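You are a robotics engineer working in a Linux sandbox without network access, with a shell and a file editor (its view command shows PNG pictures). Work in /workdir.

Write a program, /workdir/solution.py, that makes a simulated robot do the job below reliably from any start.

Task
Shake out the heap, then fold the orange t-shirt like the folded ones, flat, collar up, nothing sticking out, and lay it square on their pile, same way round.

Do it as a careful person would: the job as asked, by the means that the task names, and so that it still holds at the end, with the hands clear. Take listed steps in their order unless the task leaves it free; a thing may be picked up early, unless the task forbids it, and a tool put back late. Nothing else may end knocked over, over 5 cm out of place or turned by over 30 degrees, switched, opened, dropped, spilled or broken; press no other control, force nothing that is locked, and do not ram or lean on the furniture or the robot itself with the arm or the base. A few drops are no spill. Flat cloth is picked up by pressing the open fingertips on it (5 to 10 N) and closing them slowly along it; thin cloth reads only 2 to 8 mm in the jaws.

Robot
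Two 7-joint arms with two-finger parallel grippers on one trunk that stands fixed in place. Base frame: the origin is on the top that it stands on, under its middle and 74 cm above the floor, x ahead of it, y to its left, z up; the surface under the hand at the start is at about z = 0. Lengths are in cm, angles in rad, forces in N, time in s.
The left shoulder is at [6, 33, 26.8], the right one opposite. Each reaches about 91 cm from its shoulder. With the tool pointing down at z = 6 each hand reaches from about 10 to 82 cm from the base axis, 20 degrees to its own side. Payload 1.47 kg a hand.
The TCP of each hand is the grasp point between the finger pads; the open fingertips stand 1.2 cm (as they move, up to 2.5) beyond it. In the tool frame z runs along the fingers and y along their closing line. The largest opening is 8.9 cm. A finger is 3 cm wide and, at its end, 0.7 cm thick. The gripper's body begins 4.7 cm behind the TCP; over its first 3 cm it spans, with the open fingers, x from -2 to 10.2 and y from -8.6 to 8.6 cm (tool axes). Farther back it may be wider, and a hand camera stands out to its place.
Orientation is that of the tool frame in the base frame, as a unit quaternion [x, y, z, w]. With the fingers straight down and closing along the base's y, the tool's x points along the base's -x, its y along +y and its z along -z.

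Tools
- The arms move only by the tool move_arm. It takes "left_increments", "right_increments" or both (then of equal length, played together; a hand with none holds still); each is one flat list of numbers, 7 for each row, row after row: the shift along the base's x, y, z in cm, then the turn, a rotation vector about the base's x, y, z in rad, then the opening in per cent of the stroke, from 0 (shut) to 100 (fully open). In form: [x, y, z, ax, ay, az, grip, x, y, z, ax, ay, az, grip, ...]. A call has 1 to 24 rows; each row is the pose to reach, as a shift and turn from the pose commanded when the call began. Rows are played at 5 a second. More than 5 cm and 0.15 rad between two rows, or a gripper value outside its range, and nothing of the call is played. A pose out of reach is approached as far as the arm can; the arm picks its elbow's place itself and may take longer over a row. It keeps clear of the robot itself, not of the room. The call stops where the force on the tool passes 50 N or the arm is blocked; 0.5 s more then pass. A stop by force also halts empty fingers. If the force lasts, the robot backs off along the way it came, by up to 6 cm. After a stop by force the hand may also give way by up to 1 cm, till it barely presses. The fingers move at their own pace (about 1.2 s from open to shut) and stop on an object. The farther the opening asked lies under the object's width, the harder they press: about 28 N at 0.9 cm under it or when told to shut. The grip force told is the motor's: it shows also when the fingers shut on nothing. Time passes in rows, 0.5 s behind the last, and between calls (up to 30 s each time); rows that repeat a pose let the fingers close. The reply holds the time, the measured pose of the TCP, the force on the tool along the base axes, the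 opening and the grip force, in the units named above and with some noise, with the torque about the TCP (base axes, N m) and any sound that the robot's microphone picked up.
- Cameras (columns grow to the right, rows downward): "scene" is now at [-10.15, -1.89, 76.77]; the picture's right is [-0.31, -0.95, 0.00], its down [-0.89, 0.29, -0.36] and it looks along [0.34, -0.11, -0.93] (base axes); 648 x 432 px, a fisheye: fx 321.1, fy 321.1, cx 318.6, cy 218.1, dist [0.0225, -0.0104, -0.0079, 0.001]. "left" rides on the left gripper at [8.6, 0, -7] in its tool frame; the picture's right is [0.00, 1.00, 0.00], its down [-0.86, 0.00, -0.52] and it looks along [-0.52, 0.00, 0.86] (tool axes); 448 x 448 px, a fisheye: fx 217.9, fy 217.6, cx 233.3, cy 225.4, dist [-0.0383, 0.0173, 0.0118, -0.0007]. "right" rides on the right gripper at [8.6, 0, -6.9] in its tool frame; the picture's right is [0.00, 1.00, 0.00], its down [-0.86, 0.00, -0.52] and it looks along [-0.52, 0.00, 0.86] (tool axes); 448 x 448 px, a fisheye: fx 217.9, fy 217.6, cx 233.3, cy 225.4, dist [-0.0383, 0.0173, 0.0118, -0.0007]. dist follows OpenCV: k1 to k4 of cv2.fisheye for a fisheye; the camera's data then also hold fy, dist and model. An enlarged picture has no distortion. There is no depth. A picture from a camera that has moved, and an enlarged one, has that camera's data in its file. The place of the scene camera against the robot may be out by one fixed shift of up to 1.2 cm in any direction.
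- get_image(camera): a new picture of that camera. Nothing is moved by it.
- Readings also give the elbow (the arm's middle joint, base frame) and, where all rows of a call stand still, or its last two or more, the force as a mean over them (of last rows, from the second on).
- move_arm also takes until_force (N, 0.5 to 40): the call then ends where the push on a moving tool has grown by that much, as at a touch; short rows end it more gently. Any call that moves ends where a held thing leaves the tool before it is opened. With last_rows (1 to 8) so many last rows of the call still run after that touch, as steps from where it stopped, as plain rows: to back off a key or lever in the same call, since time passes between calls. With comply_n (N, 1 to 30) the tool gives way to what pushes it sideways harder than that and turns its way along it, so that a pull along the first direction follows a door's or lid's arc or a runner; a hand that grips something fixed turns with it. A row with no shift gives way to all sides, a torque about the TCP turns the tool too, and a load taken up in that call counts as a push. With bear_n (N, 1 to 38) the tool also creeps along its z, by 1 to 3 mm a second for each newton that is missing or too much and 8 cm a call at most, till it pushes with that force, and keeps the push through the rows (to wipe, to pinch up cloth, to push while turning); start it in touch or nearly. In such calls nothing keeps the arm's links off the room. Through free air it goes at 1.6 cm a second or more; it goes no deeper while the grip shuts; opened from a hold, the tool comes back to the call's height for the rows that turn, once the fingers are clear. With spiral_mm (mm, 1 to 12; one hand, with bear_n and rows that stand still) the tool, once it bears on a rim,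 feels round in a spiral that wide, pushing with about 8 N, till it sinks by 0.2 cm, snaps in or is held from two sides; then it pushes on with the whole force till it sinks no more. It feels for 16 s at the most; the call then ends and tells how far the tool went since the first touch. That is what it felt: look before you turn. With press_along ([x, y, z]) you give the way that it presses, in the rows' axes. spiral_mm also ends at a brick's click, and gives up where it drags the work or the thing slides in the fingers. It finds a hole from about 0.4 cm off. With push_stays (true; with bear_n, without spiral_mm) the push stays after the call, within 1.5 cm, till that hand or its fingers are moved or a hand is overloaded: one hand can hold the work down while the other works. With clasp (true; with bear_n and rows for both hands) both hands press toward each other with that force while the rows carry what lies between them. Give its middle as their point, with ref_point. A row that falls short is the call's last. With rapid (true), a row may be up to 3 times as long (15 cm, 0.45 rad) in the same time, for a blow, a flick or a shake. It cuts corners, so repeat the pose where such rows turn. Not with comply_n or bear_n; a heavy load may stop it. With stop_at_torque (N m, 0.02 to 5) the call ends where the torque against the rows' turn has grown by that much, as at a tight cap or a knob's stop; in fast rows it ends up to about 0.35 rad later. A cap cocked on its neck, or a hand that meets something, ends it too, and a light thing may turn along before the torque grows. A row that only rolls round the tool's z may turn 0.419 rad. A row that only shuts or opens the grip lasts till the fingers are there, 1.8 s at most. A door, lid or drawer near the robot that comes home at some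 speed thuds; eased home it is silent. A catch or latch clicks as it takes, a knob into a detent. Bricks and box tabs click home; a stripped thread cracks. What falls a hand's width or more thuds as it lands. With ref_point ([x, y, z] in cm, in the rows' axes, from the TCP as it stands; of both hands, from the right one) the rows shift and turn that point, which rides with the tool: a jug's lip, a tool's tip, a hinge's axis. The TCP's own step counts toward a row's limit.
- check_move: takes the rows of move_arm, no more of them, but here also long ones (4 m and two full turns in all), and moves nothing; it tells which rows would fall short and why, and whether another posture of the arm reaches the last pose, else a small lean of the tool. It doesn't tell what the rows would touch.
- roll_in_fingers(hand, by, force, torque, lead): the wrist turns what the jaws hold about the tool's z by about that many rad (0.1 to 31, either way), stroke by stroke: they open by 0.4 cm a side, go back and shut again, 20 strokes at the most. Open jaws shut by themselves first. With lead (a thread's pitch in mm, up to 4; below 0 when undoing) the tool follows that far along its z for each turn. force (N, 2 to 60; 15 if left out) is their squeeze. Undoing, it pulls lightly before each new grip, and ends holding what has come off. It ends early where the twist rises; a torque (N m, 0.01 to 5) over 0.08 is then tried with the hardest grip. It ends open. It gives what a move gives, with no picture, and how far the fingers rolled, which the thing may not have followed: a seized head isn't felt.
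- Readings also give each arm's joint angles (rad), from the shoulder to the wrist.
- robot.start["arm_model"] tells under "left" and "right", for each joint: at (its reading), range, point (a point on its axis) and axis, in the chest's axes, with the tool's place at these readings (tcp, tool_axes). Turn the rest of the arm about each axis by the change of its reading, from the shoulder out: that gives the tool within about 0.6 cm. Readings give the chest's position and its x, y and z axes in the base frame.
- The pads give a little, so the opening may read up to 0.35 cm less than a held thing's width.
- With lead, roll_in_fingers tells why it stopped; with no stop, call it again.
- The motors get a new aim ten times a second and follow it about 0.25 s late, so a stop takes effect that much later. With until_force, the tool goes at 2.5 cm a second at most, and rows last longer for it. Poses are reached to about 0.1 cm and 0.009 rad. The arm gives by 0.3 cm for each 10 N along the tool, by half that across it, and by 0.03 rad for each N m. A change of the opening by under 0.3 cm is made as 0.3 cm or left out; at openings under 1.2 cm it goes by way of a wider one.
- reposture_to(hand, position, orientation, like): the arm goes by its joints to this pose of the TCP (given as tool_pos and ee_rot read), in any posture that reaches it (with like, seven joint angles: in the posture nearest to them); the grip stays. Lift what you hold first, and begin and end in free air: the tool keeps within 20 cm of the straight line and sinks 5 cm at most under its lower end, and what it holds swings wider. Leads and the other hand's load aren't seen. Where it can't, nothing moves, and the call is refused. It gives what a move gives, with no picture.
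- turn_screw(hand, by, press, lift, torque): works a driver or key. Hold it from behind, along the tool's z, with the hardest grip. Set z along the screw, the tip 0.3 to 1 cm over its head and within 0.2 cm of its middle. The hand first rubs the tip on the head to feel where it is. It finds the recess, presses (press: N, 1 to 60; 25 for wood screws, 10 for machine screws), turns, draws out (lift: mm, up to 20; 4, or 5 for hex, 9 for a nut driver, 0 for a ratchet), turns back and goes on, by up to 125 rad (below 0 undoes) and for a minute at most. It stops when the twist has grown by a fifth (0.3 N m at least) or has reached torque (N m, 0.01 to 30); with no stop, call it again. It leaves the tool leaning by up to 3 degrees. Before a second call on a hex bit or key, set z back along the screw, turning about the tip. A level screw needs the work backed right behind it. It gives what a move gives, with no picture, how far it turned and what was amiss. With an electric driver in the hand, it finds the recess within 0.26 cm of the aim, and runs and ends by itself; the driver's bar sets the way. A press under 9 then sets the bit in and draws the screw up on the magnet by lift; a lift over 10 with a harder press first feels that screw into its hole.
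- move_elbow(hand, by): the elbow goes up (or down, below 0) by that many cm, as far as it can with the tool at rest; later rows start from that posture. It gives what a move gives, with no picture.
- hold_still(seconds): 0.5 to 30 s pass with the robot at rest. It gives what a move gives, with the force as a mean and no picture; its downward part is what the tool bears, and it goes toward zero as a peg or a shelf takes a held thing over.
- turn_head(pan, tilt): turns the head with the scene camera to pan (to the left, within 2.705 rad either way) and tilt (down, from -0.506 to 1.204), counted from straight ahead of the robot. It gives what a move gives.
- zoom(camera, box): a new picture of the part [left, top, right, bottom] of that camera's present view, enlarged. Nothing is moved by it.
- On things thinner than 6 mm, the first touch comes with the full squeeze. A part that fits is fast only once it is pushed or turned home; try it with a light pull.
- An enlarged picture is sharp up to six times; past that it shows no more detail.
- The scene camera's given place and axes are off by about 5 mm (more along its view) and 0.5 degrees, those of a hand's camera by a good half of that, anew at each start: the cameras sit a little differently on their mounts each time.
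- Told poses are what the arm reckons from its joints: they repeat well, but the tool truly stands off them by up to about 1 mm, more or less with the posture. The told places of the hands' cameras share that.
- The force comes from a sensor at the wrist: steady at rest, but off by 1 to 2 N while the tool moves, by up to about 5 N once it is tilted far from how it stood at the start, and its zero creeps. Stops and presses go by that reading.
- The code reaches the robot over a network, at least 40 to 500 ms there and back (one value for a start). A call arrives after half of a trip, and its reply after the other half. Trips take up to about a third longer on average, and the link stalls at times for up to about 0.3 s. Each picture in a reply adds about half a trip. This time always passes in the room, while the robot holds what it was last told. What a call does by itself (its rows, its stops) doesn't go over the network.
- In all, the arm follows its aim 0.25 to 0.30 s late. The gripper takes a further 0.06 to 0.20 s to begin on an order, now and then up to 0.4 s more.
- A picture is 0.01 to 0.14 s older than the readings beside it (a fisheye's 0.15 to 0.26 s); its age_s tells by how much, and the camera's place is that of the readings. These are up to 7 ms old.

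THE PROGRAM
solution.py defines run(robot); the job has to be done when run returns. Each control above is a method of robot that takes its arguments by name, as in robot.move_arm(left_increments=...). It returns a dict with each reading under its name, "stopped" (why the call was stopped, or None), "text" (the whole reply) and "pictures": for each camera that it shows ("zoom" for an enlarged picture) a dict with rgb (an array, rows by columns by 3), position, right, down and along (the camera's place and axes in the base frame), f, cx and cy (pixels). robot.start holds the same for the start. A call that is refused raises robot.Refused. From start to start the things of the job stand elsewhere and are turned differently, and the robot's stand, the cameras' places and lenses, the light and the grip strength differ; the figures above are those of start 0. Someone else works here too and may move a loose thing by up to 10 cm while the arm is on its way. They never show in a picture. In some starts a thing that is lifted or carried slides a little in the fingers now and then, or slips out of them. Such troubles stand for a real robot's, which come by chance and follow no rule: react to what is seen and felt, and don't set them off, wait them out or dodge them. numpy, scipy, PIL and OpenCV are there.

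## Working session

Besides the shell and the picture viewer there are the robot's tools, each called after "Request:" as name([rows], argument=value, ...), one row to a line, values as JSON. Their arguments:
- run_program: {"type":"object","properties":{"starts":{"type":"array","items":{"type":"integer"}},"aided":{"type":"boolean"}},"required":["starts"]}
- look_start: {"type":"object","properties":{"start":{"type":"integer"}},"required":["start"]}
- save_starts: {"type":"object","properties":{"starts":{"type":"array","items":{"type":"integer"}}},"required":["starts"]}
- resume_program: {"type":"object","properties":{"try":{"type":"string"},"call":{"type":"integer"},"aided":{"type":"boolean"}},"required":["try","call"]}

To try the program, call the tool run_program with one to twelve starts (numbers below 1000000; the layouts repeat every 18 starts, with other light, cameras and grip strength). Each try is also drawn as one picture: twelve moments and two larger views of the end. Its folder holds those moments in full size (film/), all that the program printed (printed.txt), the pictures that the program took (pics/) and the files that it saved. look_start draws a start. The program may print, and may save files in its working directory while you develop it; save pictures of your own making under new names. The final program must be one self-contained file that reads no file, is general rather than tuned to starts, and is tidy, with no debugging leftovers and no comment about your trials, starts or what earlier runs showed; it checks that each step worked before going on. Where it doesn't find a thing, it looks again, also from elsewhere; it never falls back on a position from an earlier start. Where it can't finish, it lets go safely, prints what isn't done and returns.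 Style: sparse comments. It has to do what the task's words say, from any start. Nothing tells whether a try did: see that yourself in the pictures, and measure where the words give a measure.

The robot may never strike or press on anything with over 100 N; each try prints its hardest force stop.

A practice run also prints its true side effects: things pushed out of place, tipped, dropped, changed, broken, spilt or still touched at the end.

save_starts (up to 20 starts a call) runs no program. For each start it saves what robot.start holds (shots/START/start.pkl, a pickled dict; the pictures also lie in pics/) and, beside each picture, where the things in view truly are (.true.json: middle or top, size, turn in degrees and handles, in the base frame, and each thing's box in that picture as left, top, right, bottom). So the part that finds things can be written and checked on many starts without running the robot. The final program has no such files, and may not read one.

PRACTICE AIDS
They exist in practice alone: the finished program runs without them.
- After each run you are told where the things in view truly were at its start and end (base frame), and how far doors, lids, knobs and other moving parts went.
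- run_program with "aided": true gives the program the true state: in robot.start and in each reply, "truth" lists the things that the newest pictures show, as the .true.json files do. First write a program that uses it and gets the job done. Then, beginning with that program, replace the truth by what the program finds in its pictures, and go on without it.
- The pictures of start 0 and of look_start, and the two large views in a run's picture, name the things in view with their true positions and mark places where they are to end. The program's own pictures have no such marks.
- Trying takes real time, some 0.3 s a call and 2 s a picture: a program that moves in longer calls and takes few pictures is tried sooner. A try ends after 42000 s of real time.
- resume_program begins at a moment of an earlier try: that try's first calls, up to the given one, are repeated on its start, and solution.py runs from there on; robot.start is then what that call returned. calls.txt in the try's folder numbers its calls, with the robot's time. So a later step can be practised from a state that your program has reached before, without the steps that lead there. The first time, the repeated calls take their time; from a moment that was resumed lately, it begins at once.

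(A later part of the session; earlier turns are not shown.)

```bash
cd /workdir && cat dev/log.py dev/exp3.py && sed -n 1,420p dev/work.py
```

```text
import os, re, sys, pickle, json
LOG = open("log.txt", "w")


def log(*a):
    print(*a, file=LOG, flush=True)


def MODEL(robot):
    return robot.start.get("arm_model") or ARM_MODEL


class Logged:
    def __init__(self, robot):
        self.robot, self.start, self.Refused = robot, robot.start, robot.Refused
        self.t0, self.n, self.clock, self.truth = time.time(), 0, robot.start["clock"], robot.start.get("truth")

    def __getattr__(self, name):
        def call(**kw):
            t = time.time()
            r = getattr(self.robot, name)(**kw)
            self.n += 1
            self.truth = r.get("truth", self.truth)
            extra = [l for l in r["text"].split("\n") if not re.match(r"(clock|left_|right_|chest|head pan|left joints|right joints|taken|[\d.]+ times)", l)]
            c = r.get("clock", self.clock)
            who = sys._getframe(1)
            while who.f_code.co_name in ("play", "go", "fast", "call", "<lambda>"):
                who = who.f_back
            s = f"#{self.n} {who.f_code.co_name}:{name} t={c:.1f} (+{c - self.clock:.1f}, real {time.time() - t:.0f}/{time.time() - self.t0:.0f})"
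            if "left_tool_pos" in r:
                for h in HANDS:
                    s += f" | {h[0]} {np.round(r[h + '_tool_pos'], 1).tolist()} F{np.round(r[h + '_ft_force']).astype(int).tolist()} o{r[h + '_opening']} g{r[h + '_grasp_force']:.0f} j3={r[h + '_joint angles'][2]:.1f}"
            log(s, " / ".join(extra)[:260], "STOP" if r.get("stopped") else "")
            self.clock = c
            return r
        return call


def start_no():
    return int(re.search(r"start(\d+)", os.getcwd()).group(1))


ARM_MODEL = {'left': {'at': [0.67544, -0.32987, -0.27, 2.17154, -0.09041, 1.28997, -2.69933], 'range': [[-3.05433, 3.05433], [-2.02458, 2.05949], [-3.05433, 3.05433], [-0.05236, 3.15905], [-3.05433, 3.05433], [-1.65806, 3.10669], [-3.05433, 3.05433]], 'point': [[6.0, 33.0, 0.0], [6.0, 33.0, 0.0], [-1.41, 38.93, 27.72], [3.21, 37.03, 29.36], [35.15, 22.6, 27.28], [35.15, 22.6, 27.28], [42.01, 19.33, 17.58]], 'axis': [[0.0, 0.0, -1.0], [0.6252, 0.7804, 0.0], [0.2528, -0.2025, -0.9461], [0.4056, 0.91, -0.0864], [-0.8675, 0.413, 0.2772], [0.4299, 0.9029, 0.0003], [-0.0001, -0.0003, 1.0]], 'slides': [False, False, False, False, False, False, False], 'tcp': [42.01, 19.34, 2.6], 'tool_axes': [[-1.0, 0.0022, -0.0001], [0.0022, 1.0, 0.0003], [0.0001, 0.0003, -1.0]]}, 'right': {'at': [1.39173, -0.56235, -0.84544, 2.20313, -0.42185, 1.35438, -2.41623], 'range': [[-3.05433, 3.05433], [-2.02458, 2.05949], [-3.05433, 3.05433], [-0.05236, 3.15905], [-3.05433, 3.05433], [-1.65806, 3.10669], [-3.05433, 3.05433]], 'point': [[6.0, -33.0, 0.0], [6.0, -33.0, 0.0], [3.22, -48.37, 24.79], [7.61, -46.17, 26.65], [35.87, -25.34, 26.21], [35.87, -25.34, 26.21], [41.56, -20.3, 16.51]], 'axis': [[0.0, 0.0, 1.0], [-0.984, 0.1781, 0.0], [-0.095, -0.5247, 0.846], [-0.5401, 0.741, 0.399], [0.7307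, 0.6481, -0.2146], [-0.6638, 0.748, -0.001], [0.0008, -0.0006, -1.0]], 'slides': [False, False, False, False, False, False, False], 'tcp': [41.57, -20.31, 1.53], 'tool_axes': [[-1.0, -0.0005, -0.0008], [-0.0005, 1.0, -0.0006], [0.0008, -0.0006, -1.0]]}}


P = {}
COUNT = [0]


def dev_look(J, pic):
    COUNT[0] += 1
    cv2.imwrite(f"look{COUNT[0]:02d}.png", top_view(pic, 0.4)[20:400, 60:680, ::-1])
    log("look", COUNT[0], J.mask is not None and round(area(J.mask)), J.robot.truth and {k: v for k, v in J.robot.truth[0].items() if k in ("own_corners", "neck", "lies_open", "top_z")})


def dev_snap(J, hands):
    for h in hands:
        J.robot.get_image(camera=h)


def dev_zoom(J, p, z):
    u, v = project(J.scene, vec(p, z)).astype(int)
    J.robot.zoom(camera="scene", box=[max(int(u) - 90, 0), max(int(v) - 90, 0), int(u) + 90, int(v) + 90])


def dev_pairs(J, rim, corners, pairs):
    im = cv2.imread(f"look{COUNT[0]:02d}.png")
    px = lambda p: (to_px(p) - [60, 20]).astype(int)
    for p in rim.edge[rim.stitched][::3]:
        cv2.circle(im, px(p), 1, (0, 255, 255), -1)
    for i in corners:
        cv2.line(im, px(rim.edge[i]), px(rim.edge[i] + unit(rim.out[i]) * 3), (255, 0, 0), 2)
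    if pairs:
        best = max(pairs, key=lambda k: k[0])
        for p, _ in best[2]:
            cv2.circle(im, px(p), 6, (0, 255, 0) if best[1] else (255, 255, 255), 2)
    cv2.imwrite(f"look{COUNT[0]:02d}.png", im)


VARIANTS = {1: dict(steps=3), 2: dict(steps=4)}


def run(robot):
    P.update(VARIANTS.get(start_no(), {}))
    log("P", P)
    J = Job(Logged(robot))
    t0, misses = time.time(), 0
    try:
        for h in HANDS:
            J.reset_arm(h)
        J.survey()
        for n in range(P.get("steps", 40)):
            try:
                if misses:
                    J.recover()
                if misses >= 6:
                    break
                if time.time() - t0 > P.get("limit", 13000) and not J.laid:
                    J.look()
                    log("TIME")
                    break
                if J.step(afresh=misses >= 3):
                    log("DONE", n, round(time.time() - t0))
                    dev_zoom(J, J.pile.o, 4)
                    log("end", J.robot.truth)
                    if not P.pop("again", 0):
                        return
                    J.frame, J.folded = None, ()
                    J.shake_one(J.pile.at(0, 4.4), J.pile.v, J.height + 1.5)
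                misses = 0
            except (Retry, robot.Refused) as e:
                log("RETRY", e)
                misses += 1
        log("left", J.robot.truth)
    except Exception:
        import traceback
        log(traceback.format_exc())


class Retry(Exception):
    """A step went wrong: let go, look again and carry on from what is seen."""


class Job:
    def __init__(self, robot):
        self.robot, self.arms = robot, Arms(robot)
        self.shift, self.pile, self.pans = np.zeros(2), None, [0, 0.25, -0.25, 0.5, 0]
        self.frame, self.folded, self.laid = None, (), False
        self.held, self.hold, self.trust = [], None, False
        self.shaken, self.opened, self.tangled, self.swaps = False, 0, 0, 0
        self.rest = {}

    # Seeing

    def zoom(self, points):
        uv = project(self.scene, np.c_[points - self.shift, np.zeros(len(points))])
        box = [*np.maximum(uv.min(0), 0), *np.minimum(uv.max(0), self.scene["rgb"].shape[1::-1])]
        pic = self.robot.zoom(camera="scene", box=[int(v) for v in box])["pictures"]["zoom"]
        return {**pic, "position": pic["position"] + vec(self.shift, 0)}

    def overview(self):
        return self.zoom(np.array([(5, 35), (5, -45), (self.far + 2, self.left - 8), (self.far + 2, self.right), (30, self.right), (25, self.left - 8)]))

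    def hand_picture(self, h):
        """A hand camera's picture with the fingers blacked out."""
        pic = self.robot.get_image(camera=h)["pictures"][h]
        v, u = np.mgrid[:pic["rgb"].shape[0], :pic["rgb"].shape[1]]
        du, dv = (u - pic["cx"]) / pic["f"], (v - pic["cy"]) / pic["f"]
        clear = (dv < 0.05 + np.clip(np.abs(du) - 0.45, 0, 0.25)) & (np.hypot(du, dv) < 0.98)
        return {**pic, "rgb": pic["rgb"] * clear[..., None]}

    def from_above(self, points):
        pics = []
        for p in points:
            self.arms.fast({"left": [(vec(p - [5, 0], 29), PI, None, PLUMB)]}, hold=2)
            pics.append(self.hand_picture("left"))
        self.park(["left"], 0)
        return pics

    def set_table(self):
        self.inset, self.far, self.left, self.right = find_table(top_view({**self.scene, "position": self.scene["position"] + vec(self.shift, 0)}, 0))

    def survey(self):
        """Turns the head to a view not tried yet and finds the table and the pile in it."""
        while self.pans:
            self.robot.turn_head(pan=self.pans.pop(0), tilt=1.1)
            self.scene = self.robot.get_image(camera="scene")["pictures"]["scene"]
            self.set_table()
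            if self.find_pile():
                return True
        return False

    def find_pile(self):
        """Measures the pile with the left hand's camera and sets the scene camera right by its print."""
        scene = self.overview()
        view = View(scene, 3, self.inset)
        boxy = lambda m: area(m) / np.prod(cv2.minAreaRect(outline(m).astype(np.float32))[1])
        fits = boxy if self.pile is None else lambda m: -np.linalg.norm(centre(m) - self.pile.o)
        found = [m for m in blobs(view.cloth, 300) if area(m) < 750 and boxy(m) > 0.8 and view.daisy(m) is not None]
        if not found:
            return False
        p = centre(max(found, key=fits))
        pics = self.from_above([p - [0, 6], p + [0, 6]])
        piece = lambda pic, z: View(pic, z, self.inset).piece(p)
        spots = [piece(pic, z)[1] for z in (2, 6) for pic in pics]
        if any(spot is None for spot in spots):
            return False
        low, high = (spots[0] - spots[1])[1], (spots[2] - spots[3])[1]
        share = low / (low - high)
        height, spot = 2 + 4 * share, spots[0] + (spots[2] - spots[0]) * share
        pile = Packet(np.logical_and(*(piece(pic, height - 1)[0] for pic in pics)), spot)
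        if self.pile and np.abs(np.r_[pile.size - self.pile.size, height - self.height]).max() > 1.5:
            return False
        self.pile, self.height, self.half = pile, height, pile.size[0] / 2 + P.get("wider", 0.2)
        error = spot - piece(scene, self.height)[1]
        self.shift = self.shift + error
        self.set_table()
        self.pile_mask = piece({**scene, "position": scene["position"] + vec(error, 0)}, 0.4)[0]
        log("pile", self.pile.o, np.degrees(self.pile.turn) + 90, self.pile.size, self.height, "shift", self.shift, "table", self.far, self.left, self.right)  #dev
        return True

    def look(self):
        """Finds the shirt on the table; measures the pile anew if that has been moved."""
        self.view = view = View(pic := self.overview(), 0.4, self.inset)
        bare = self.pile_mask & view.seen & ~view.cloth & ~morph(view.robot, cv2.MORPH_DILATE, 2)
        if area(morph(bare, cv2.MORPH_OPEN, 0.4)) > 10 and self.find_pile():
            self.view = view = View(pic := self.overview(), 0.4, self.inset)
        pile, self.by_pile = (morph(self.pile_mask, cv2.MORPH_DILATE, cm) for cm in (1.5, 3.2))
        self.blind = morph(~view.seen | pile, cv2.MORPH_DILATE, 0.8) | view.robot
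        found = blobs(morph(view.cloth & ~pile, cv2.MORPH_OPEN, 0.6), 130)
        self.mask = found[0] if found else None
        dev_look(self, pic)  #dev

    def register(self, points):
        """Where the hands' cameras see the cloth round their points, against the last look."""
        n, m, cloth = 14 * PPC, 4 * PPC, self.view.cloth
        edge = cv2.GaussianBlur(morph(cloth, cv2.MORPH_GRADIENT, 1).astype(np.float32), (0, 0), PPC) + 0.1
        shifts = (m - np.stack(np.mgrid[:2 * m + 1, :2 * m + 1], -1)) / PPC
        scores = {}
        for h, p in points.items():
            near = View(self.hand_picture(h), 0.4, self.inset, 1.0)
            w = np.exp(-((GRID - p) ** 2).sum(-1) / 72) * edge * ~self.blind
            c, r = np.round(to_px(p)).astype(int) + n + m
            cut = lambda a, k: np.pad(a.astype(np.float32), n + m)[r - k:r + k + 1, c - k:c + k + 1]
            agree = cv2.matchTemplate(cut((2.0 * near.cloth - 1) * near.seen, n + m), cut((2.0 * cloth - 1) * w, n), cv2.TM_CCORR)
            scores[h] = agree / (cv2.matchTemplate(cut(near.seen, n + m), cut(w, n), cv2.TM_CCORR) + 1e-3)
        best = lambda score, about, pull: shifts.reshape(-1, 2)[np.argmax(score - pull * ((shifts - about) ** 2).sum(-1))]
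        both = np.mean(list(scores.values()), 0)
        common = best(both, 0, 0.012)
        log("register", common, round(float(both.max()), 2), {h: (best(s, common, 0.04), round(float(s.max()), 2)) for h, s in scores.items()})  #dev
        self.trust = not self.trust and (np.mean([score.max() for score in scores.values()]) < 0.55 or np.linalg.norm(common) > 3.2)
        if self.trust:
            raise Retry("the shirt is not where it was seen")
        return {h: best(score, common, 0.04) for h, score in scores.items()}

    # Hands

    def park_pose(self, h):
        return np.array([29, 46 * SIDE[h], 28.0]), PI * SIDE[h]

    def gate(self, points):
        """Way points that keep the hands off their arms' bases without bringing them together."""
        out = 21 - min(p[0] for p in points.values())
        return {h: [np.array([p[0] + out * (p[0] < 45), p[1], max(p[2], 14)])] * int(out > 3) for h, p in points.items()}

    def park(self, hands=HANDS, lift=10):
        A = self.arms
        up = {h: np.minimum(A.pos(h) - A.rot(h).apply(UP * lift * (A.pos(h)[2] < 25)), (57, 99, 99)) for h in hands}
        home = lambda h: [(*self.park_pose(h), 50, PLUMB)]
        if not A.fast({h: [(p,) for p in [up[h]] * 2 * (lift > 0) + via] + home(h) for h, via in self.gate(up).items()}):
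            A.go({h: [(np.minimum(A.pos(h) + (4, 12 * SIDE[h], 4), (57, 99, 99)),)] for h in hands})
            A.fast({h: home(h) for h in hands})
        for h in hands:
            if np.abs(self.rest[h] - A.r[h + "_joint angles"]).max() > 0.6 or np.linalg.norm(A.pos(h) - self.park_pose(h)[0]) > 2:
                self.reset_arm(h)

    def reset_arm(self, h):
        self.arms.reposture(h, *self.park_pose(h))
        self.rest[h] = np.array(self.arms.r[h + "_joint angles"])

    def move(self, ways, **kw):
        """A move with cloth in the hands. A way point out of reach is left out."""
        A = self.arms
        while not A.go(ways, **kw) and "until_force" not in kw:
            k = np.argmin(sum(np.linalg.norm([point[0] - A.pos(h) for point in way], axis=1) for h, way in ways.items()))
            ways = {h: way[k + 1:] for h, way in ways.items()}
            if A.r["stopped"] or not all(ways.values()):
                raise Retry("a move was cut short")
        if not all(A.holds(h) for h in ways):
            raise Retry("the cloth slipped out")

    def pinch(self, grasps, grip, z=0.0):
        """grasps: hand -> (point, yaw, lean). Takes the cloth there and gives the fingertips' places."""
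        A = self.arms
        above = {h: vec(p, z + 12) for h, (p, _, _) in grasps.items()}
        via = self.gate(above)
        if not A.fast({h: [(q, yaw, grip, lean) for q in via[h] + [above[h]]] for h, (_, yaw, lean) in grasps.items()}, hold=1):
            raise Retry("a hand did not get there")
        d = dict.fromkeys(grasps, 0) if z else self.register({h: g[0] for h, g in grasps.items()})
        if not A.go({h: [(vec(p + d[h], z + touch_height(grip, lean) + 0.4),)] for h, (p, _, lean) in grasps.items()}, step=3):
            raise Retry("a hand did not get down")
        A.go({h: [(None,)] * (3 + int(2 * z)) + [(None, None, 0)] for h in grasps}, bear_n=7)
        if not all(A.holds(h) for h in grasps):
            raise Retry("the fingers missed the cloth")
        if any(A.r[h + "_opening"] > 2.2 for h in grasps):
            A.go({h: [(None, None, grip)] for h in grasps})
< truncated lines 289-308 >
...     self.spread(ways, steps)
        self.park(list(ways))

    def share(self, p, q):
        """Which hand takes which point, so that the arms keep apart, and how well."""
        def room(points):
            l, r = (np.linspace(self.arms.chain[h].point[0, :2], points[h], 12) for h in HANDS)
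            stretch = max(np.linalg.norm(line[-1] - line[0]) for line in (l, r))
            return np.linalg.norm(l[:, None] - r, axis=-1).min() - 3 * max(stretch - 74, 0)
        points = max(({"left": p, "right": q}, {"left": q, "right": p}), key=room)
        return points, room(points)

    def off_arms(self, p):
        return np.min([np.linalg.norm(p - chain.point[0, :2], axis=-1) for chain in self.arms.chain.values()], 0)

    def on_table(self, p, way, margin=1.2):
        """The first point from p along a way that lies this far inside the table's edge."""
        return next((q for q in p + np.outer(np.arange(0, 12, 0.25), way) if sample(self.inset, q) > margin), p)

    # Folding

    def turn_over(self, at, arcs, way, release, pull=0.0):
        """Carries a held edge over a fold line. arcs: hand -> (distance to that line, rise, final height)."""
        A, ways = self.arms, {h: [] for h in at}
        if pull > 0:
            at = {h: p - vec(way * pull, 0) for h, p in at.items()}
            ways = {h: [(p + UP,)] for h, p in at.items()}
        for t in np.linspace(0, 1, 7)[1:]:
            s = 0.3 * (1 - np.cos(PI * t)) + 0.4 * t
            for h, (reach, rise, z) in arcs.items():
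                ways[h].append((at[h] + vec(way * 2 * reach * s, z * t + rise * np.sin(PI * t)),))
        try:
            self.move(ways, step=3 + max(arcs.values())[0] / 20, hold=1)
        except Retry:
            over = all((A.pos(h) - at[h])[:2] @ way > arcs[h][0] for h in at)
            A.go({h: [ways[h][-1] if over else (at[h] + UP,)] for h in at})
            self.let_go(dict.fromkeys(at, way if over else -way), release)
            raise
        self.let_go(dict.fromkeys(at, way), release)

    def extent(self, f, s, b, most):
        """How far out to one side the cloth reaches at b."""
        a = np.arange(14, most + 0.1, 0.1)
        return a[sample((self.mask | self.blind) & ~self.by_pile, f.at(s * a, b))].max(initial=14)

    def fold_side(self, f, s):
        grip, depth, way = 55, 3.0, -s * f.u
        gap = grip * STROKE
        free = lambda p: sample(self.inset, p) > 2.2 and p[0] > P.get("near_x", 15.5) and self.off_arms(p) > 19.5
        low = next((b for b in np.arange(4 + f.hem, 14, 0.25) if free(f.at(s * SIDE_SEAM, b))), 14)
        sleeve = self.extent(f, s, 35, CUFF[0])
        high = np.interp(sleeve, (22, 25), (P.get("high", 38.5), CUFF[1]))  # a tucked sleeve is held near the shoulder
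        edges = (high, CUFF[0]), (low, SIDE_SEAM + 1)
        at_cuff, at_hem = (f.at(s * (self.extent(f, s, b, most) - depth + gap / 2), b) for b, most in edges)
        own = "left" if way[1] < 0 else "right"
        points = {own: at_cuff, OTHER[own]: at_hem}
        pull = 0 if self.folded or f.v[0] > 0 else np.clip(f.at(0, 42)[1] * np.sign(way[1]) - 1, 0, 6)
        reach = {h: s * f.of(p)[0] - gap / 2 - self.half for h, p in points.items()}
        reach[own] += min(pull, 1.5) * np.interp(sleeve, (23.5, 25.5), (1, 0))  # the pull draws a tucked sleeve out
        arcs = {h: (reach[h], max(0.7 * reach[h], 4.2), P.get("side_z", 1.3) + 0.7 * (p is at_cuff) * len(self.folded)) for h, p in points.items()}
        at = self.pinch({h: self.grasp(h, p, way, also=[p - way * pull, p + way * 2 * reach[h]], twist=0.6) for h, p in points.items()}, grip)
        f.lay(f.o - way * (gap / 2 + pull), f.turn)
        self.folded += (s,)
        self.turn_over(at, arcs, way, wipe(4.5), pull)

    def fold_half(self, f):
        depth, both = P.get("half_depth", 6.1), np.array([-8, 8])
        gap = depth + 0.7
        free = lambda p: sample(self.inset, p) > 1.2 and p[0] > (9.6 if abs(p[1]) > 4 else 10.7)
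        b = next((b for b in np.arange(LENGTH - depth, 38, -0.5) if all(map(free, f.at(both, b + gap / 2)))), 38)
        points, _ = self.share(*f.at(both, b + gap / 2))
        at = self.pinch({h: self.grasp(h, p, f.v, 1.6 * PI) for h, p in points.items()}, gap / STROKE)
        f.lay(f.at(0, gap / 2), f.turn)
        reach = b - P.get("crease", 24.8) - f.hem / 2
        self.turn_over(at, dict.fromkeys(at, (reach, 0.8 * reach, P.get("half_z", 2.0))), -f.v, SPREAD)

    def tow(self, k):
        """Tows the folded shirt by its fold until it lies the same way round as the pile, handy for both arms."""
        h, grip, radius = "right", 60, P.get("radius", 17)
        turn = wrap(self.pile.turn - k.turn - 0.7) + 0.7
        p = k.at(0, k.size[1] / 2 - P.get("tow_depth", 3) + grip * STROKE / 2)
        start = p - k.v * radius
        goal = np.array([min(self.far - 7, 52) - radius, -7])
        first = start + k.v * np.clip((goal - start) @ k.v, 2, 30)
        goal = goal if abs(turn) > 1 else first + np.clip(goal - first, -4, 4)
        path = [(first + (goal - first) * t + heading(k.turn + turn * t) * radius, turn * t) for t in np.linspace(0, 1, 2 + int(abs(turn) / 0.125))]
        _, yaw, _ = grasp = self.grasp(h, p, k.v, PI + turn / 2)
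        at = self.pinch({h: grasp}, grip)[h]
        self.move({h: [(at + vec(q - p, P.get("tow_lift", 1.0)), yaw + t) for q, t in path]}, step=3.5, turn=0.14, hold=1)
        self.let_go({h: heading(k.turn + turn)}, wipe(2))

    def carry(self, k):
        """Hangs the folded shirt from the corners of its open end and lays it on the pile, fold first."""
        A, pile = self.arms, self.pile
        to_fold = k.size[1] / 2 - k.spot[1]
        upper, under = to_fold + COLLAR_TO_DAISY, LENGTH - self.frame.hem - 1.3 - COLLAR_TO_DAISY - to_fold
        depth = np.clip(max(k.size[1] - upper + 5, k.size[1] - under + 4.2), 5.2, 6.8)  # deep enough to catch both layers
        log("depth", round(depth, 1))  #dev
        grip, across, drop = min((depth + 1.5) / STROKE, 86), k.size[0] / 2 - 2.4, k.size[1] - 1 - depth
        points = {h: k.at(-SIDE[h] * across, depth - k.size[1] / 2 - grip * STROKE / 2) for h in HANDS}
        like = {"left": 1.6 * PI, "right": 0.7 * PI}
        grasps = {h: (p, A.yaw_for(h, p, k.v, like[h]), vec(k.v * 0.3 * (h == "right"), 0)) for h, p in points.items()}
        at = self.pinch(grasps, grip)
        across = np.linalg.norm((at["left"] - at["right"])[:2]) / 2

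        def pose(h, f, b, z, tilt):
            _, yaw, lean = grasps[h]
            turn = wrap(f.turn - k.turn)
            yaw, lean = split(Rot.from_rotvec(vec(f.u * tilt, 0)) * Rot.from_rotvec(UP * turn) * down(yaw, lean), yaw + turn)
            p = vec(f.at(-SIDE[h] * across, b), z + 0.45 * (h == "right" and z < self.height + 4))
            return p, yaw, None, A.lean_for(h, [p, p - vec(4 * f.v, 0)], f.u, lean)

        b0, high = k.of((at["left"] + at["right"])[:2] / 2)[1], self.height + drop + 4
        steps = [(b0 + 3, 8.5, 0), (b0 + 14, drop, 0.4), (b0 + 17, high + 1, 0.6)]
        self.move({h: [pose(h, k, *step) for step in steps] for h in HANDS}, step=4.2)
        end = depth - k.size[1] / 2 + P.get("end", -1.1)
        start = end + drop + P.get("over", 1.5)
        self.move({h: [pose(h, pile, start, high - 1, 1.0)] for h in HANDS}, step=3.5, hold=2)
        self.laid = True
        steps = [(start - 4, drop - 2, 0.9), (end + 6, 7, 0.45), (end + 2, 3.3, 0.3), (end, 2.2, 0.25)]
        self.move({h: [pose(h, pile, b, self.height + z, tilt) for b, z, tilt in steps] for h in HANDS}, step=3, hold=1)
        if self.spread(dict.fromkeys(HANDS, -pile.v), SPREAD + ((0, 7.5, 98),)):
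            self.stroke({h: pose(h, pile, 3 - pile.size[1] / 2, self.height + 2.4, 0.1) for h in HANDS}, -2 * pile.v)
        self.park()

    def stroke(self, poses, way):
        """Presses the shut fingers lightly on the cloth and draws them along, to flatten what a pinch left standing."""
        A = self.arms
        if A.go({h: [(p + 7 * UP, yaw, None, lean), (None, None, 3), (p,)] for h, (p, yaw, _, lean) in poses.items()}, step=3.6):
            A.go({h: [(None,)] * 4 for h in poses}, bear_n=3)
            A.go({h: [(A.pos(h) + vec(way, 0),)] for h in poses}, step=0.8, bear_n=3)
        A.go({h: [(A.pos(h) + 4 * UP,)] for h in poses})

    # Shaking out

    def hanging(self, x, top, below=0):
        """How far the cloth hangs down in the plane at x, and whether the print, this far below the hands, faces the robot."""
        y = np.mean([self.arms.pos(h)[1] for h in HANDS if self.arms.holds(h)])
        pic = self.zoom(np.array([(x - 5, y + 25), (x - 5, y - 25), (x + 80, y)]))
        found = blobs(View(pic, 0, self.inset).cloth & ~morph(self.pile_mask, cv2.MORPH_DILATE, 2), 8)
        cx, _, cz = pic["position"]
        nearest = GRID[found[0]][:, 0].min() if found else self.far
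        drop = top - cz * (1 - (x - cx) / (nearest - cx))
        ys, zs = np.meshgrid(np.arange(-9, 9, 0.2) + y, top - below + np.arange(-9, 7, 0.2))
        uv = project(pic, np.dstack([np.full_like(ys, x), ys, zs])).astype(np.float32)
        red = chroma(cv2.remap(pic["rgb"], uv[..., 0], uv[..., 1], cv2.INTER_LINEAR))[0]
        pale = (red < np.median(red) - 0.3).mean()
        log("hanging", round(drop, 1), "pale", round(pale, 3))  #dev
        return float(np.clip(drop, 18, top - 3)), pale > 0.025

    def shake_one(self, p, out, z=0.0):
        """Hangs the shirt from one hand, shakes it and draws it out along the table."""
        A = self.arms
        h = "right" if 18 < np.linalg.norm(p - A.chain["right"].point[0, :2]) < 68 else "left"
        at = self.pinch({h: self.grasp(h, p, out)}, 60, z)[h]
        x, y, top = min(38, self.far - 20), min(self.pile.o[1] - 26, 10), 62
        az = A.azimuth(h, (x, y))
        lean = vec(-perp(heading(az)) * 0.9, 0)
        self.move({h: [(at + UP * (14 + 3 * z),), ((x, y, top), az + SIDE[h] * PI, None, lean)]}, step=9, turn=0.3, rapid=True)
        self.move({h: [((x, y, top + dz),) for dz in SHAKE]}, step=13, rapid=True, hold=1)
        drop, _ = self.hanging(x, top)
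        run = min(drop + 8, 52 if h == "right" else y + 20)
        steps = [(0, drop + 2, 0.7), (8, drop - 3, 0.6), (run, 2, 0)]
        self.move({h: [((x, y - s, z), None, None, lean * k) for s, z, k in steps]}, step=7, turn=0.3, rapid=True)
        self.held = [A.pos(h)[:2]]
        self.let_go({h: np.array([0, -1])}, wipe(3))

    def landing(self, collar_far, hem_least, room):
        """The frame in which the shirt is to lie, on the table and clear of the pile."""
        edge = self.pile.at(-self.pile.size[0] / 2 * np.sign(self.pile.u[1]), np.array([-0.5, 0.5]) * self.pile.size[1])
        if collar_far:
            frames = [Frame((np.clip(self.far - LENGTH - 1, 9, 16), 0.5 + 12 * t), -t) for t in np.arange(0, 0.41, 0.02)]
            return next((f for f in frames if f.at(-CUFF[0] - 1.5, 40)[1] < edge[:, 1].max() - 2), frames[-1])
        room = max(room, 24 if edge[:, 0].min() > 34 else 30)
        return Frame((np.clip(self.far - 1, hem_least, 62), min(-3, edge[:, 1].min() - room)), PI)

    def shake_two(self, ends, hold):
        """Stretches the shirt between two points, shakes it and lays it out; by the hem or the shoulders, face down."""
        A, x, top = self.arms, 34, 55
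        points, _ = self.share(*(p for p, _ in ends))
        out = {h: next(o for q, o in ends if q is p) for h, p in points.items()}
        turn = wrap(PI / 2 - angle(points["left"] - points["right"]))
        grasps = {h: self.grasp(h, p, out[h], PI - (0.9 + SIDE[h] * (A.azimuth(h, p) + turn)) / 2, twist=0.4) for h, p in points.items()}
        at = self.pinch(grasps, 55)
        span = np.linalg.norm(at["left"] - at["right"]) / 2 - 1
        f = Frame((x, self.landing(False, 0, 0).o[1]), PI)

        def pose(h, f, b, z, tilt):
            away = 1 if f.v[0] < 0 else -1
            p = vec(f.at(away * SIDE[h] * span, b), z)
            lean = A.lean_for(h, [p, p + vec(-3 * f.v, 2)], f.u if z > 10 else f.v, vec(f.u * tilt, 0))
            return p, grasps[h][1] + turn + angle(-away * f.v), None, lean

        self.move({h: [(at[h] + UP * 10,), pose(h, f, 0, top, -0.4)] for h in HANDS}, step=9, turn=0.3, rapid=True)
        self.move({h: [(A.pos(h) + [0, SIDE[h] * (31 - span), 0],)] for h in HANDS}, step=1.3, until_force=2.5)
        span = (A.pos("left") - A.pos("right"))[1] / 2 - 0.3
        self.move({h: [(pose(h, f, 0, top, -0.4)[0] + UP * dz,) for dz in SHAKE] for h in HANDS}, step=13, turn=0.3, rapid=True, hold=2)
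        by_hem = hold == "hem"
        line, length = (4, 47.8) if by_hem else (43, 45)
        drop, toward = self.hanging(x, top, 29.6 if by_hem else 12.9)
        log("span", round(2 * span, 1), hold)  #dev
        toward = P.pop("toward", toward)  #dev
        if hold and drop > 30 and span < SIDE_SEAM + 0.5:
            goal, self.hold = self.landing(toward == by_hem, 59.3 if by_hem else 56, span + 9), hold
            f = Frame(goal.at(0, line), goal.turn + PI * (not by_hem))
            start, drop, clear, tilt = length + 1 if toward else min(length + 1, f.o[0] - 8), length, length + 4, 0.2 * (not toward)
        else:
            near = 11 if span < 19.5 else np.clip(56 - drop, 11, 20)
            f = Frame((min(self.far - 5, near + 11 + drop, 57), self.landing(False, 0, span + 9).o[1]), PI)
            start, clear, tilt = f.o[0] - near, min(drop + 8, top), 0.2
        steps = [(start, clear, 0.4), (start - 5, drop - 2.5, 0.4), (4, 4.5, tilt), (0, P.get("lay_z", 0.7), tilt)]
        self.move({h: [pose(h, f, *step) for step in steps] for h in HANDS}, step=5.5, turn=0.3, rapid=True, hold=1)
        self.held = [A.pos(h)[:2] for h in HANDS]
        jaws = {h: heading(A.yaw[h] + PI / 2) for h in HANDS}
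        self.let_go({h: d * np.sign(d @ ((0, 0.7 * SIDE[h]) - f.v)) for h, d in jaws.items()}, wipe(4.5))

    def inside(self, p, out, depth):
        """A grasp at an edge that faces `out`."""
        return self.on_table(p - unit(out) * depth, -unit(out)), unit(out)

    def other_end(self, f, edge):
        """The hold by the shoulders after one at the hem's end, else by the hem."""
        at_hem = len(self.held) == 2 and f.of(np.array(self.held))[:, 1].max() < LENGTH / 2
        hold, (a, b), (out_a, out_b) = ("shoulders", P.get("shoulder", (14.5, 47)), (0.45, 0.89)) if at_hem else ("hem", (SIDE_SEAM, f.hem - 1), (0, -1))
        ab, ends = f.of(edge), []
        for s in (-1, 1):
            i = (np.linalg.norm(ab - (s * a, b), axis=1) + 5 * np.maximum((15 if hold == "hem" else 13.3) - s * ab[:, 0], 0)).argmin()
            ends.append(self.inside(edge[i] - f.u * s * 2 * (hold == "hem"), f.u * s * out_a + f.v * out_b, 0.5))
        return [(300, hold, ends)] * int(np.linalg.norm(ends[0][0] - ends[1][0]) > 25)

    def sleeve_on_top(self, rim):
        """Where a sleeve is likeliest to lie on a twisted shirt: the most creased spot away from the hem."""
```

```bash
cd /workdir && sed -n 165,195p dev/work.py && echo ------- && sed -n 418,566p dev/work.py
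```

```text
        A.go({h: [(None,)] * (3 + int(2 * z)) + [(None, None, 0)] for h in grasps}, bear_n=7)
        if not all(A.holds(h) for h in grasps):
            raise Retry("the fingers missed the cloth")
        if any(A.r[h + "_opening"] > 2.2 for h in grasps):
            A.go({h: [(None, None, grip)] for h in grasps})
            raise Retry("the fingers caught more than the shirt")
        return {h: A.pos(h) for h in grasps}

    def grasp(self, h, p, closing, like=PI, also=(), twist=0.0):
        """Point, yaw and lean of a pinch. The jaws twist off the closing direction where that spares lean."""
        A, points, tries = self.arms, [vec(q, z) for q in (p, *also) for z in (0, 12)], []
        for t in twist * np.linspace(-1, 1, 5):
            line = heading(angle(closing) + t)
            lean = A.lean_for(h, points, line)
            cost = np.linalg.norm(lean) + 0.35 * abs(t) - 0.2 * min(0, *(A.slack(h, q, lean) for q in points))
            tries.append((cost, (p, A.yaw_for(h, p, line, like), lean)))
        return min(tries, key=lambda option: option[0])[1]

    def spread(self, ways, steps):
        """Opens the hands along their ways, so that each held edge falls flat. steps: (along, up, grip)."""
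        A = self.arms
        return A.go({h: [(A.pos(h) + vec(way * d, z), None, grip) for d, z, grip in steps] for h, way in ways.items()}, step=2.1)

    def let_go(self, ways, steps):
        self.spread(ways, steps)
        self.park(list(ways))

    def share(self, p, q):
        """Which hand takes which point, so that the arms keep apart, and how well."""
        def room(points):
            l, r = (np.linspace(self.arms.chain[h].point[0, :2], points[h], 12) for h in HANDS)
-------

    def sleeve_on_top(self, rim):
        """Where a sleeve is likeliest to lie on a twisted shirt: the most creased spot away from the hem."""
        spots = GRID[self.mask][::7]
        free = (self.off_arms(spots) > 20) & (spots[:, 0] > 15) & ~sample(self.by_pile, spots) & (sample(self.inset, spots) > 3.5)
        return spots[np.argmax(sample(self.view.creases(self.mask), spots) * free * np.clip(rim.off_hem(spots), 5, 25))]

    def shake_out(self, f=None):
        """Takes the shirt by its hem if that shows, by its shoulders next, else by the corners that promise to open it most."""
        edge = outline(self.mask)
        rim = Rim(self.mask, self.zoom(np.array([edge.min(0) - 2, edge.max(0) + 2, edge[edge[:, 0].argmin()]])))
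        at, mid = rim.edge, centre(self.mask)
        free = (self.off_arms(at) > 16) & ~sample(self.by_pile, at) & (at[:, 0] + 1.3 * np.maximum(np.abs(at[:, 1]) - 3, 0) > 10) & (at[:, 0] > 5)
        corners = [i for i in rim.corners if free[i]] or list(rim.corners)
        fresh = lambda i: all(np.linalg.norm(at[i] - q) > 12 for q in self.held)
        open_ = f is not None and area(self.mask) > 1400 and f.off < 0.22 and f.over < 15 and abs(f.warp[1]) < 0.2
        pairs = self.other_end(f, at[free]) if open_ and self.swaps < 4 else []
        self.swaps = (self.swaps + 1) * len(pairs)
        self.opened, self.tangled = self.opened + open_, (self.tangled + 1) * (not open_)
        twisted = self.tangled > 6 or self.hold == "hem" and not open_ and area(self.mask) < 1420
        for i, j in combinations(corners, 2):
            d, along = np.linalg.norm(at[i] - at[j]), unit(at[j] - at[i])
            hem = rim.hem(i, j) * (fresh(i) or fresh(j))
            if d < (26 if hem else 28) or self.share(at[i], at[j])[1] < 15:
                continue
            score = min(d, 45) + sum(24 * fresh(c) + 10 * rim.sharp[c] + 12 * rim.on_hem(c) for c in (i, j)) + 150 * hem
            side = perp(along) * np.sign(perp(along) @ (at[i] - mid))
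            ends = [self.inside(at[c] + along * s * min(d / 2 - 13, 2), side, 0.4) if hem else self.inside(at[c], rim.out[c], 1.2) for c, s in ((i, 1), (j, -1))]
            pairs.append((min(score, 299), "hem" if hem else None, ends))
        dev_pairs(self, rim, corners, pairs)  #dev
        self.frame, self.folded, self.hold = None, (), None
        if twisted:
            self.tangled = 0
            self.shake_one(self.sleeve_on_top(rim), heading(0))
        elif pairs and area(self.mask) > (450 if self.held else 700):
            _, hold, ends = max(pairs, key=lambda pair: pair[0])
            self.held = [p for p, _ in ends]
            self.shake_two(ends, hold)
        else:
            i = max(corners, key=lambda c: np.linalg.norm(at[c] - mid) + 3 * rim.sharp[c] + 10 * fresh(c) + 0.3 * max(rim.run(c, 60), rim.run(c, -60)) - 0.3 * at[c, 0])
            self.held = [at[i]]
            self.shake_one(*self.inside(at[i], rim.out[i], 1.6))
        self.shaken = True

    # What to do next

    def fit(self, folded):
        """The likeliest pose of the shirt with these sides folded in."""
        edge, fits = outline(self.mask), []
        guess = self.frame.hem if folded else 2 * self.shaken
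        for hem in range(5):  # a laid hem may be rolled in
            model = np.c_[np.clip(SHIRT[:, 0], -self.half if -1 in folded else -99, self.half if 1 in folded else 99), np.maximum(SHIRT[:, 1], hem)]
            mid = Frame((10, 0), 0).of(centre(paint(Frame((10, 0), 0).at(*model.T))))
            turns = [self.frame.turn] if folded else (-0.4, 0, 0.4, PI - 0.4, PI, PI + 0.4)
            for start in [Frame(centre(self.mask) - Frame((0, 0), t).at(*mid), t) for t in turns] + [self.frame] * bool(folded):
                f = Pose(start, model, edge, self.blind)
                f.over = area(self.mask & ~morph(paint(f.points), cv2.MORPH_DILATE, 1.5))
                fits.append(f)
        return min(fits, key=lambda f: f.miss + 0.05 * abs(f.hem - guess) + f.over / 100)

    def flat(self, f, folded):
        """Whether the shirt lies smooth and face down in this pose, where it can be folded."""
        sleeve = min([self.extent(f, s, 35, CUFF[0]) for s in (-1, 1) if s not in folded], default=CUFF[0]) - SIDE_SEAM * f.warp[0]
        torso = paint(f.points) & (np.abs(f.of(GRID)[..., 0]) < SIDE_SEAM - 1) & ~self.blind
        bare = 1 - self.mask[torso].mean()
        ease = 1 if folded or not self.shaken else np.clip((self.opened - 2) / 4, 0, 1)
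        log("match", folded, f.o.round(1), round(f.turn, 2), "hem", f.hem, "off", round(f.off, 2), "over", f.over, "sleeve", round(sleeve, 1), "bare", round(bare, 3), "ease", ease, "warp", f.warp.round(2))  #dev
        placed = abs(f.v[1]) < 0.55 and sample(self.inset, f.at(0, np.array([6.5, LENGTH - 6]))).min() > 0
        whole = f.off < 0.06 + 0.12 * ease and f.over < 40
        spread = sleeve > 2.7 - 0.7 * ease and bare < 0.025 + 0.02 * ease and f.warp[0] > 0.935 - 0.025 * ease and abs(f.warp[1]) < 0.06 + 0.03 * ease
        return placed and whole and (folded or spread) and self.view.daisy(self.mask) is None

    def handy(self, k):
        """Whether both hands can take the folded shirt to the pile from where it lies."""
        near = k.at(0, -k.size[1] / 2)
        return abs(wrap(self.pile.turn - k.turn)) < 0.45 and 22 < near[0] < 46 and -16 < near[1] < 8

    def neat(self, k):
        log("packet", k.o.round(1), round(k.turn, 2), k.size.round(1), "bulge", round(k.bulge, 1), "dent", round(k.dent, 1), "spot", k.spot.round(1), "D", round(k.spot[1] + k.size[1] / 2, 1))  #dev
        overhang = 5 * (sample(self.inset, k.at(0, -k.size[1] / 2)) < 1.5)
        width, length = k.size - (2 * self.half, LENGTH / 2 - 0.7)
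        square = abs(width) < 2.1 and -3 - overhang < length < 2.8 and k.dent < 2.3 and k.bulge < (2.3 if self.handy(k) else 3.5)
        return square and abs(k.spot[0]) < 1.9 and k.size[1] / 2 + k.spot[1] < COLLAR_TO_DAISY + 2.4

    def check_pile(self):
        """Whether the shirt lies square on the pile, with nothing sticking out."""
        mask, spot = View(self.from_above([self.pile.o])[0], self.height + 2, self.inset).piece(self.pile.o)
        if spot is None:
            return False
        top = Packet(mask, spot)
        offset, turn = self.pile.of(top.o), wrap(top.turn - self.pile.turn)
        beyond = np.abs(offset) + np.abs(top.size - self.pile.size) / 2
        log("on pile", offset.round(1), round(turn, 2), "beyond", beyond.round(1))  #dev
        self.neat(top)  #dev
        return beyond.max() < 2.3 and abs(turn) < 0.12 and top.bulge < 1.7 and abs(top.spot[0]) < 1.8 and 1.5 < top.spot[1] < 6.5

    def step(self, afresh=False):
        """Does the next step for the shirt as it lies now. Tells whether the job is done."""
        laid, self.laid = self.laid, False
        if laid and self.check_pile():
            return True
        self.look()
        if self.mask is None or laid and area(self.mask) < 300:
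            return self.search(laid)
        if afresh:
            return self.shake_out()
        spot = self.view.daisy(self.mask)
        if len(self.folded) == 2 and spot is not None and self.neat(k := Packet(self.mask, spot)):
            return self.carry(k) if self.handy(k) else self.tow(k)
        for folded in dict.fromkeys((self.folded, self.folded[:-1])):
            if self.flat(f := self.fit(folded), folded):
                if not folded and P.get("force") and P["force"].pop(0):  #dev
                    break  #dev
                self.frame, self.folded, self.held, self.hold, self.opened, self.tangled = f, folded, [], None, 0, 0
                if len(folded) == 2:
                    return self.fold_half(f)
                return self.fold_side(f, -folded[0] if folded else 1 if f.u[1] * (f.at(0, 42)[1] - 0.5) < 0 else -1)
        self.shake_out(None if folded else f)

    def search(self, laid):
        """No shirt shows on the table: lifts it off the pile if it lies there, else looks from elsewhere."""
        mask, spot = View(self.from_above([self.pile.o])[0], self.height, self.inset).piece(self.pile.o)
        if mask is not None and (laid or spot is None or area(mask) > 1.15 * self.pile.size.prod() or np.linalg.norm(self.pile.of(spot) - self.pile.spot) > 1.5):
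            self.frame, self.folded, self.hold = None, (), None
            return self.shake_one(centre(mask) if spot is None else spot, self.pile.v, self.height + 1.5)
        if not self.survey():
            raise LookupError("the shirt is nowhere to be seen")

    def withdraw(self, hands):
        """Opens the hands, moves them up and away from each other and parks them."""
        A = self.arms
        apart = A.pos("left") - A.pos("right")
        away = unit(vec(apart, 0)) * np.clip(30 - np.linalg.norm(apart), 0, 16) / len(hands)
        up = {h: A.pos(h) + UP * 10 * (A.pos(h)[2] < 25) for h in hands}
        A.go({h: [(None, None, 50), (up[h] + SIDE[h] * away / 3,), (up[h] + SIDE[h] * away,)] for h in hands})
        self.park(hands, 0)

    def recover(self):
        """Lays down on the table whatever the hands still hold, and clears the view."""
        A = self.arms
        high = [h for h in HANDS if A.holds(h) and A.pos(h)[2] > 4.5]
        if len(high) < 2:
            self.withdraw([h for h in HANDS if h not in high])
        if high:
            mid = np.mean([A.pos(h) for h in high], 0)
            over = np.array([np.clip(mid[0], 30, self.far - 18), np.clip(mid[1], -25, self.pile.o[1] - 38), max(mid[2], 28)]) - mid
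            A.go({h: [(A.pos(h) + over * UP,), (A.pos(h) + over,)] for h in high})
            A.go({h: [(vec(A.pos(h) + [8, 0, 0], 4), None, None, PLUMB)] for h in high})
            self.withdraw(high)
```

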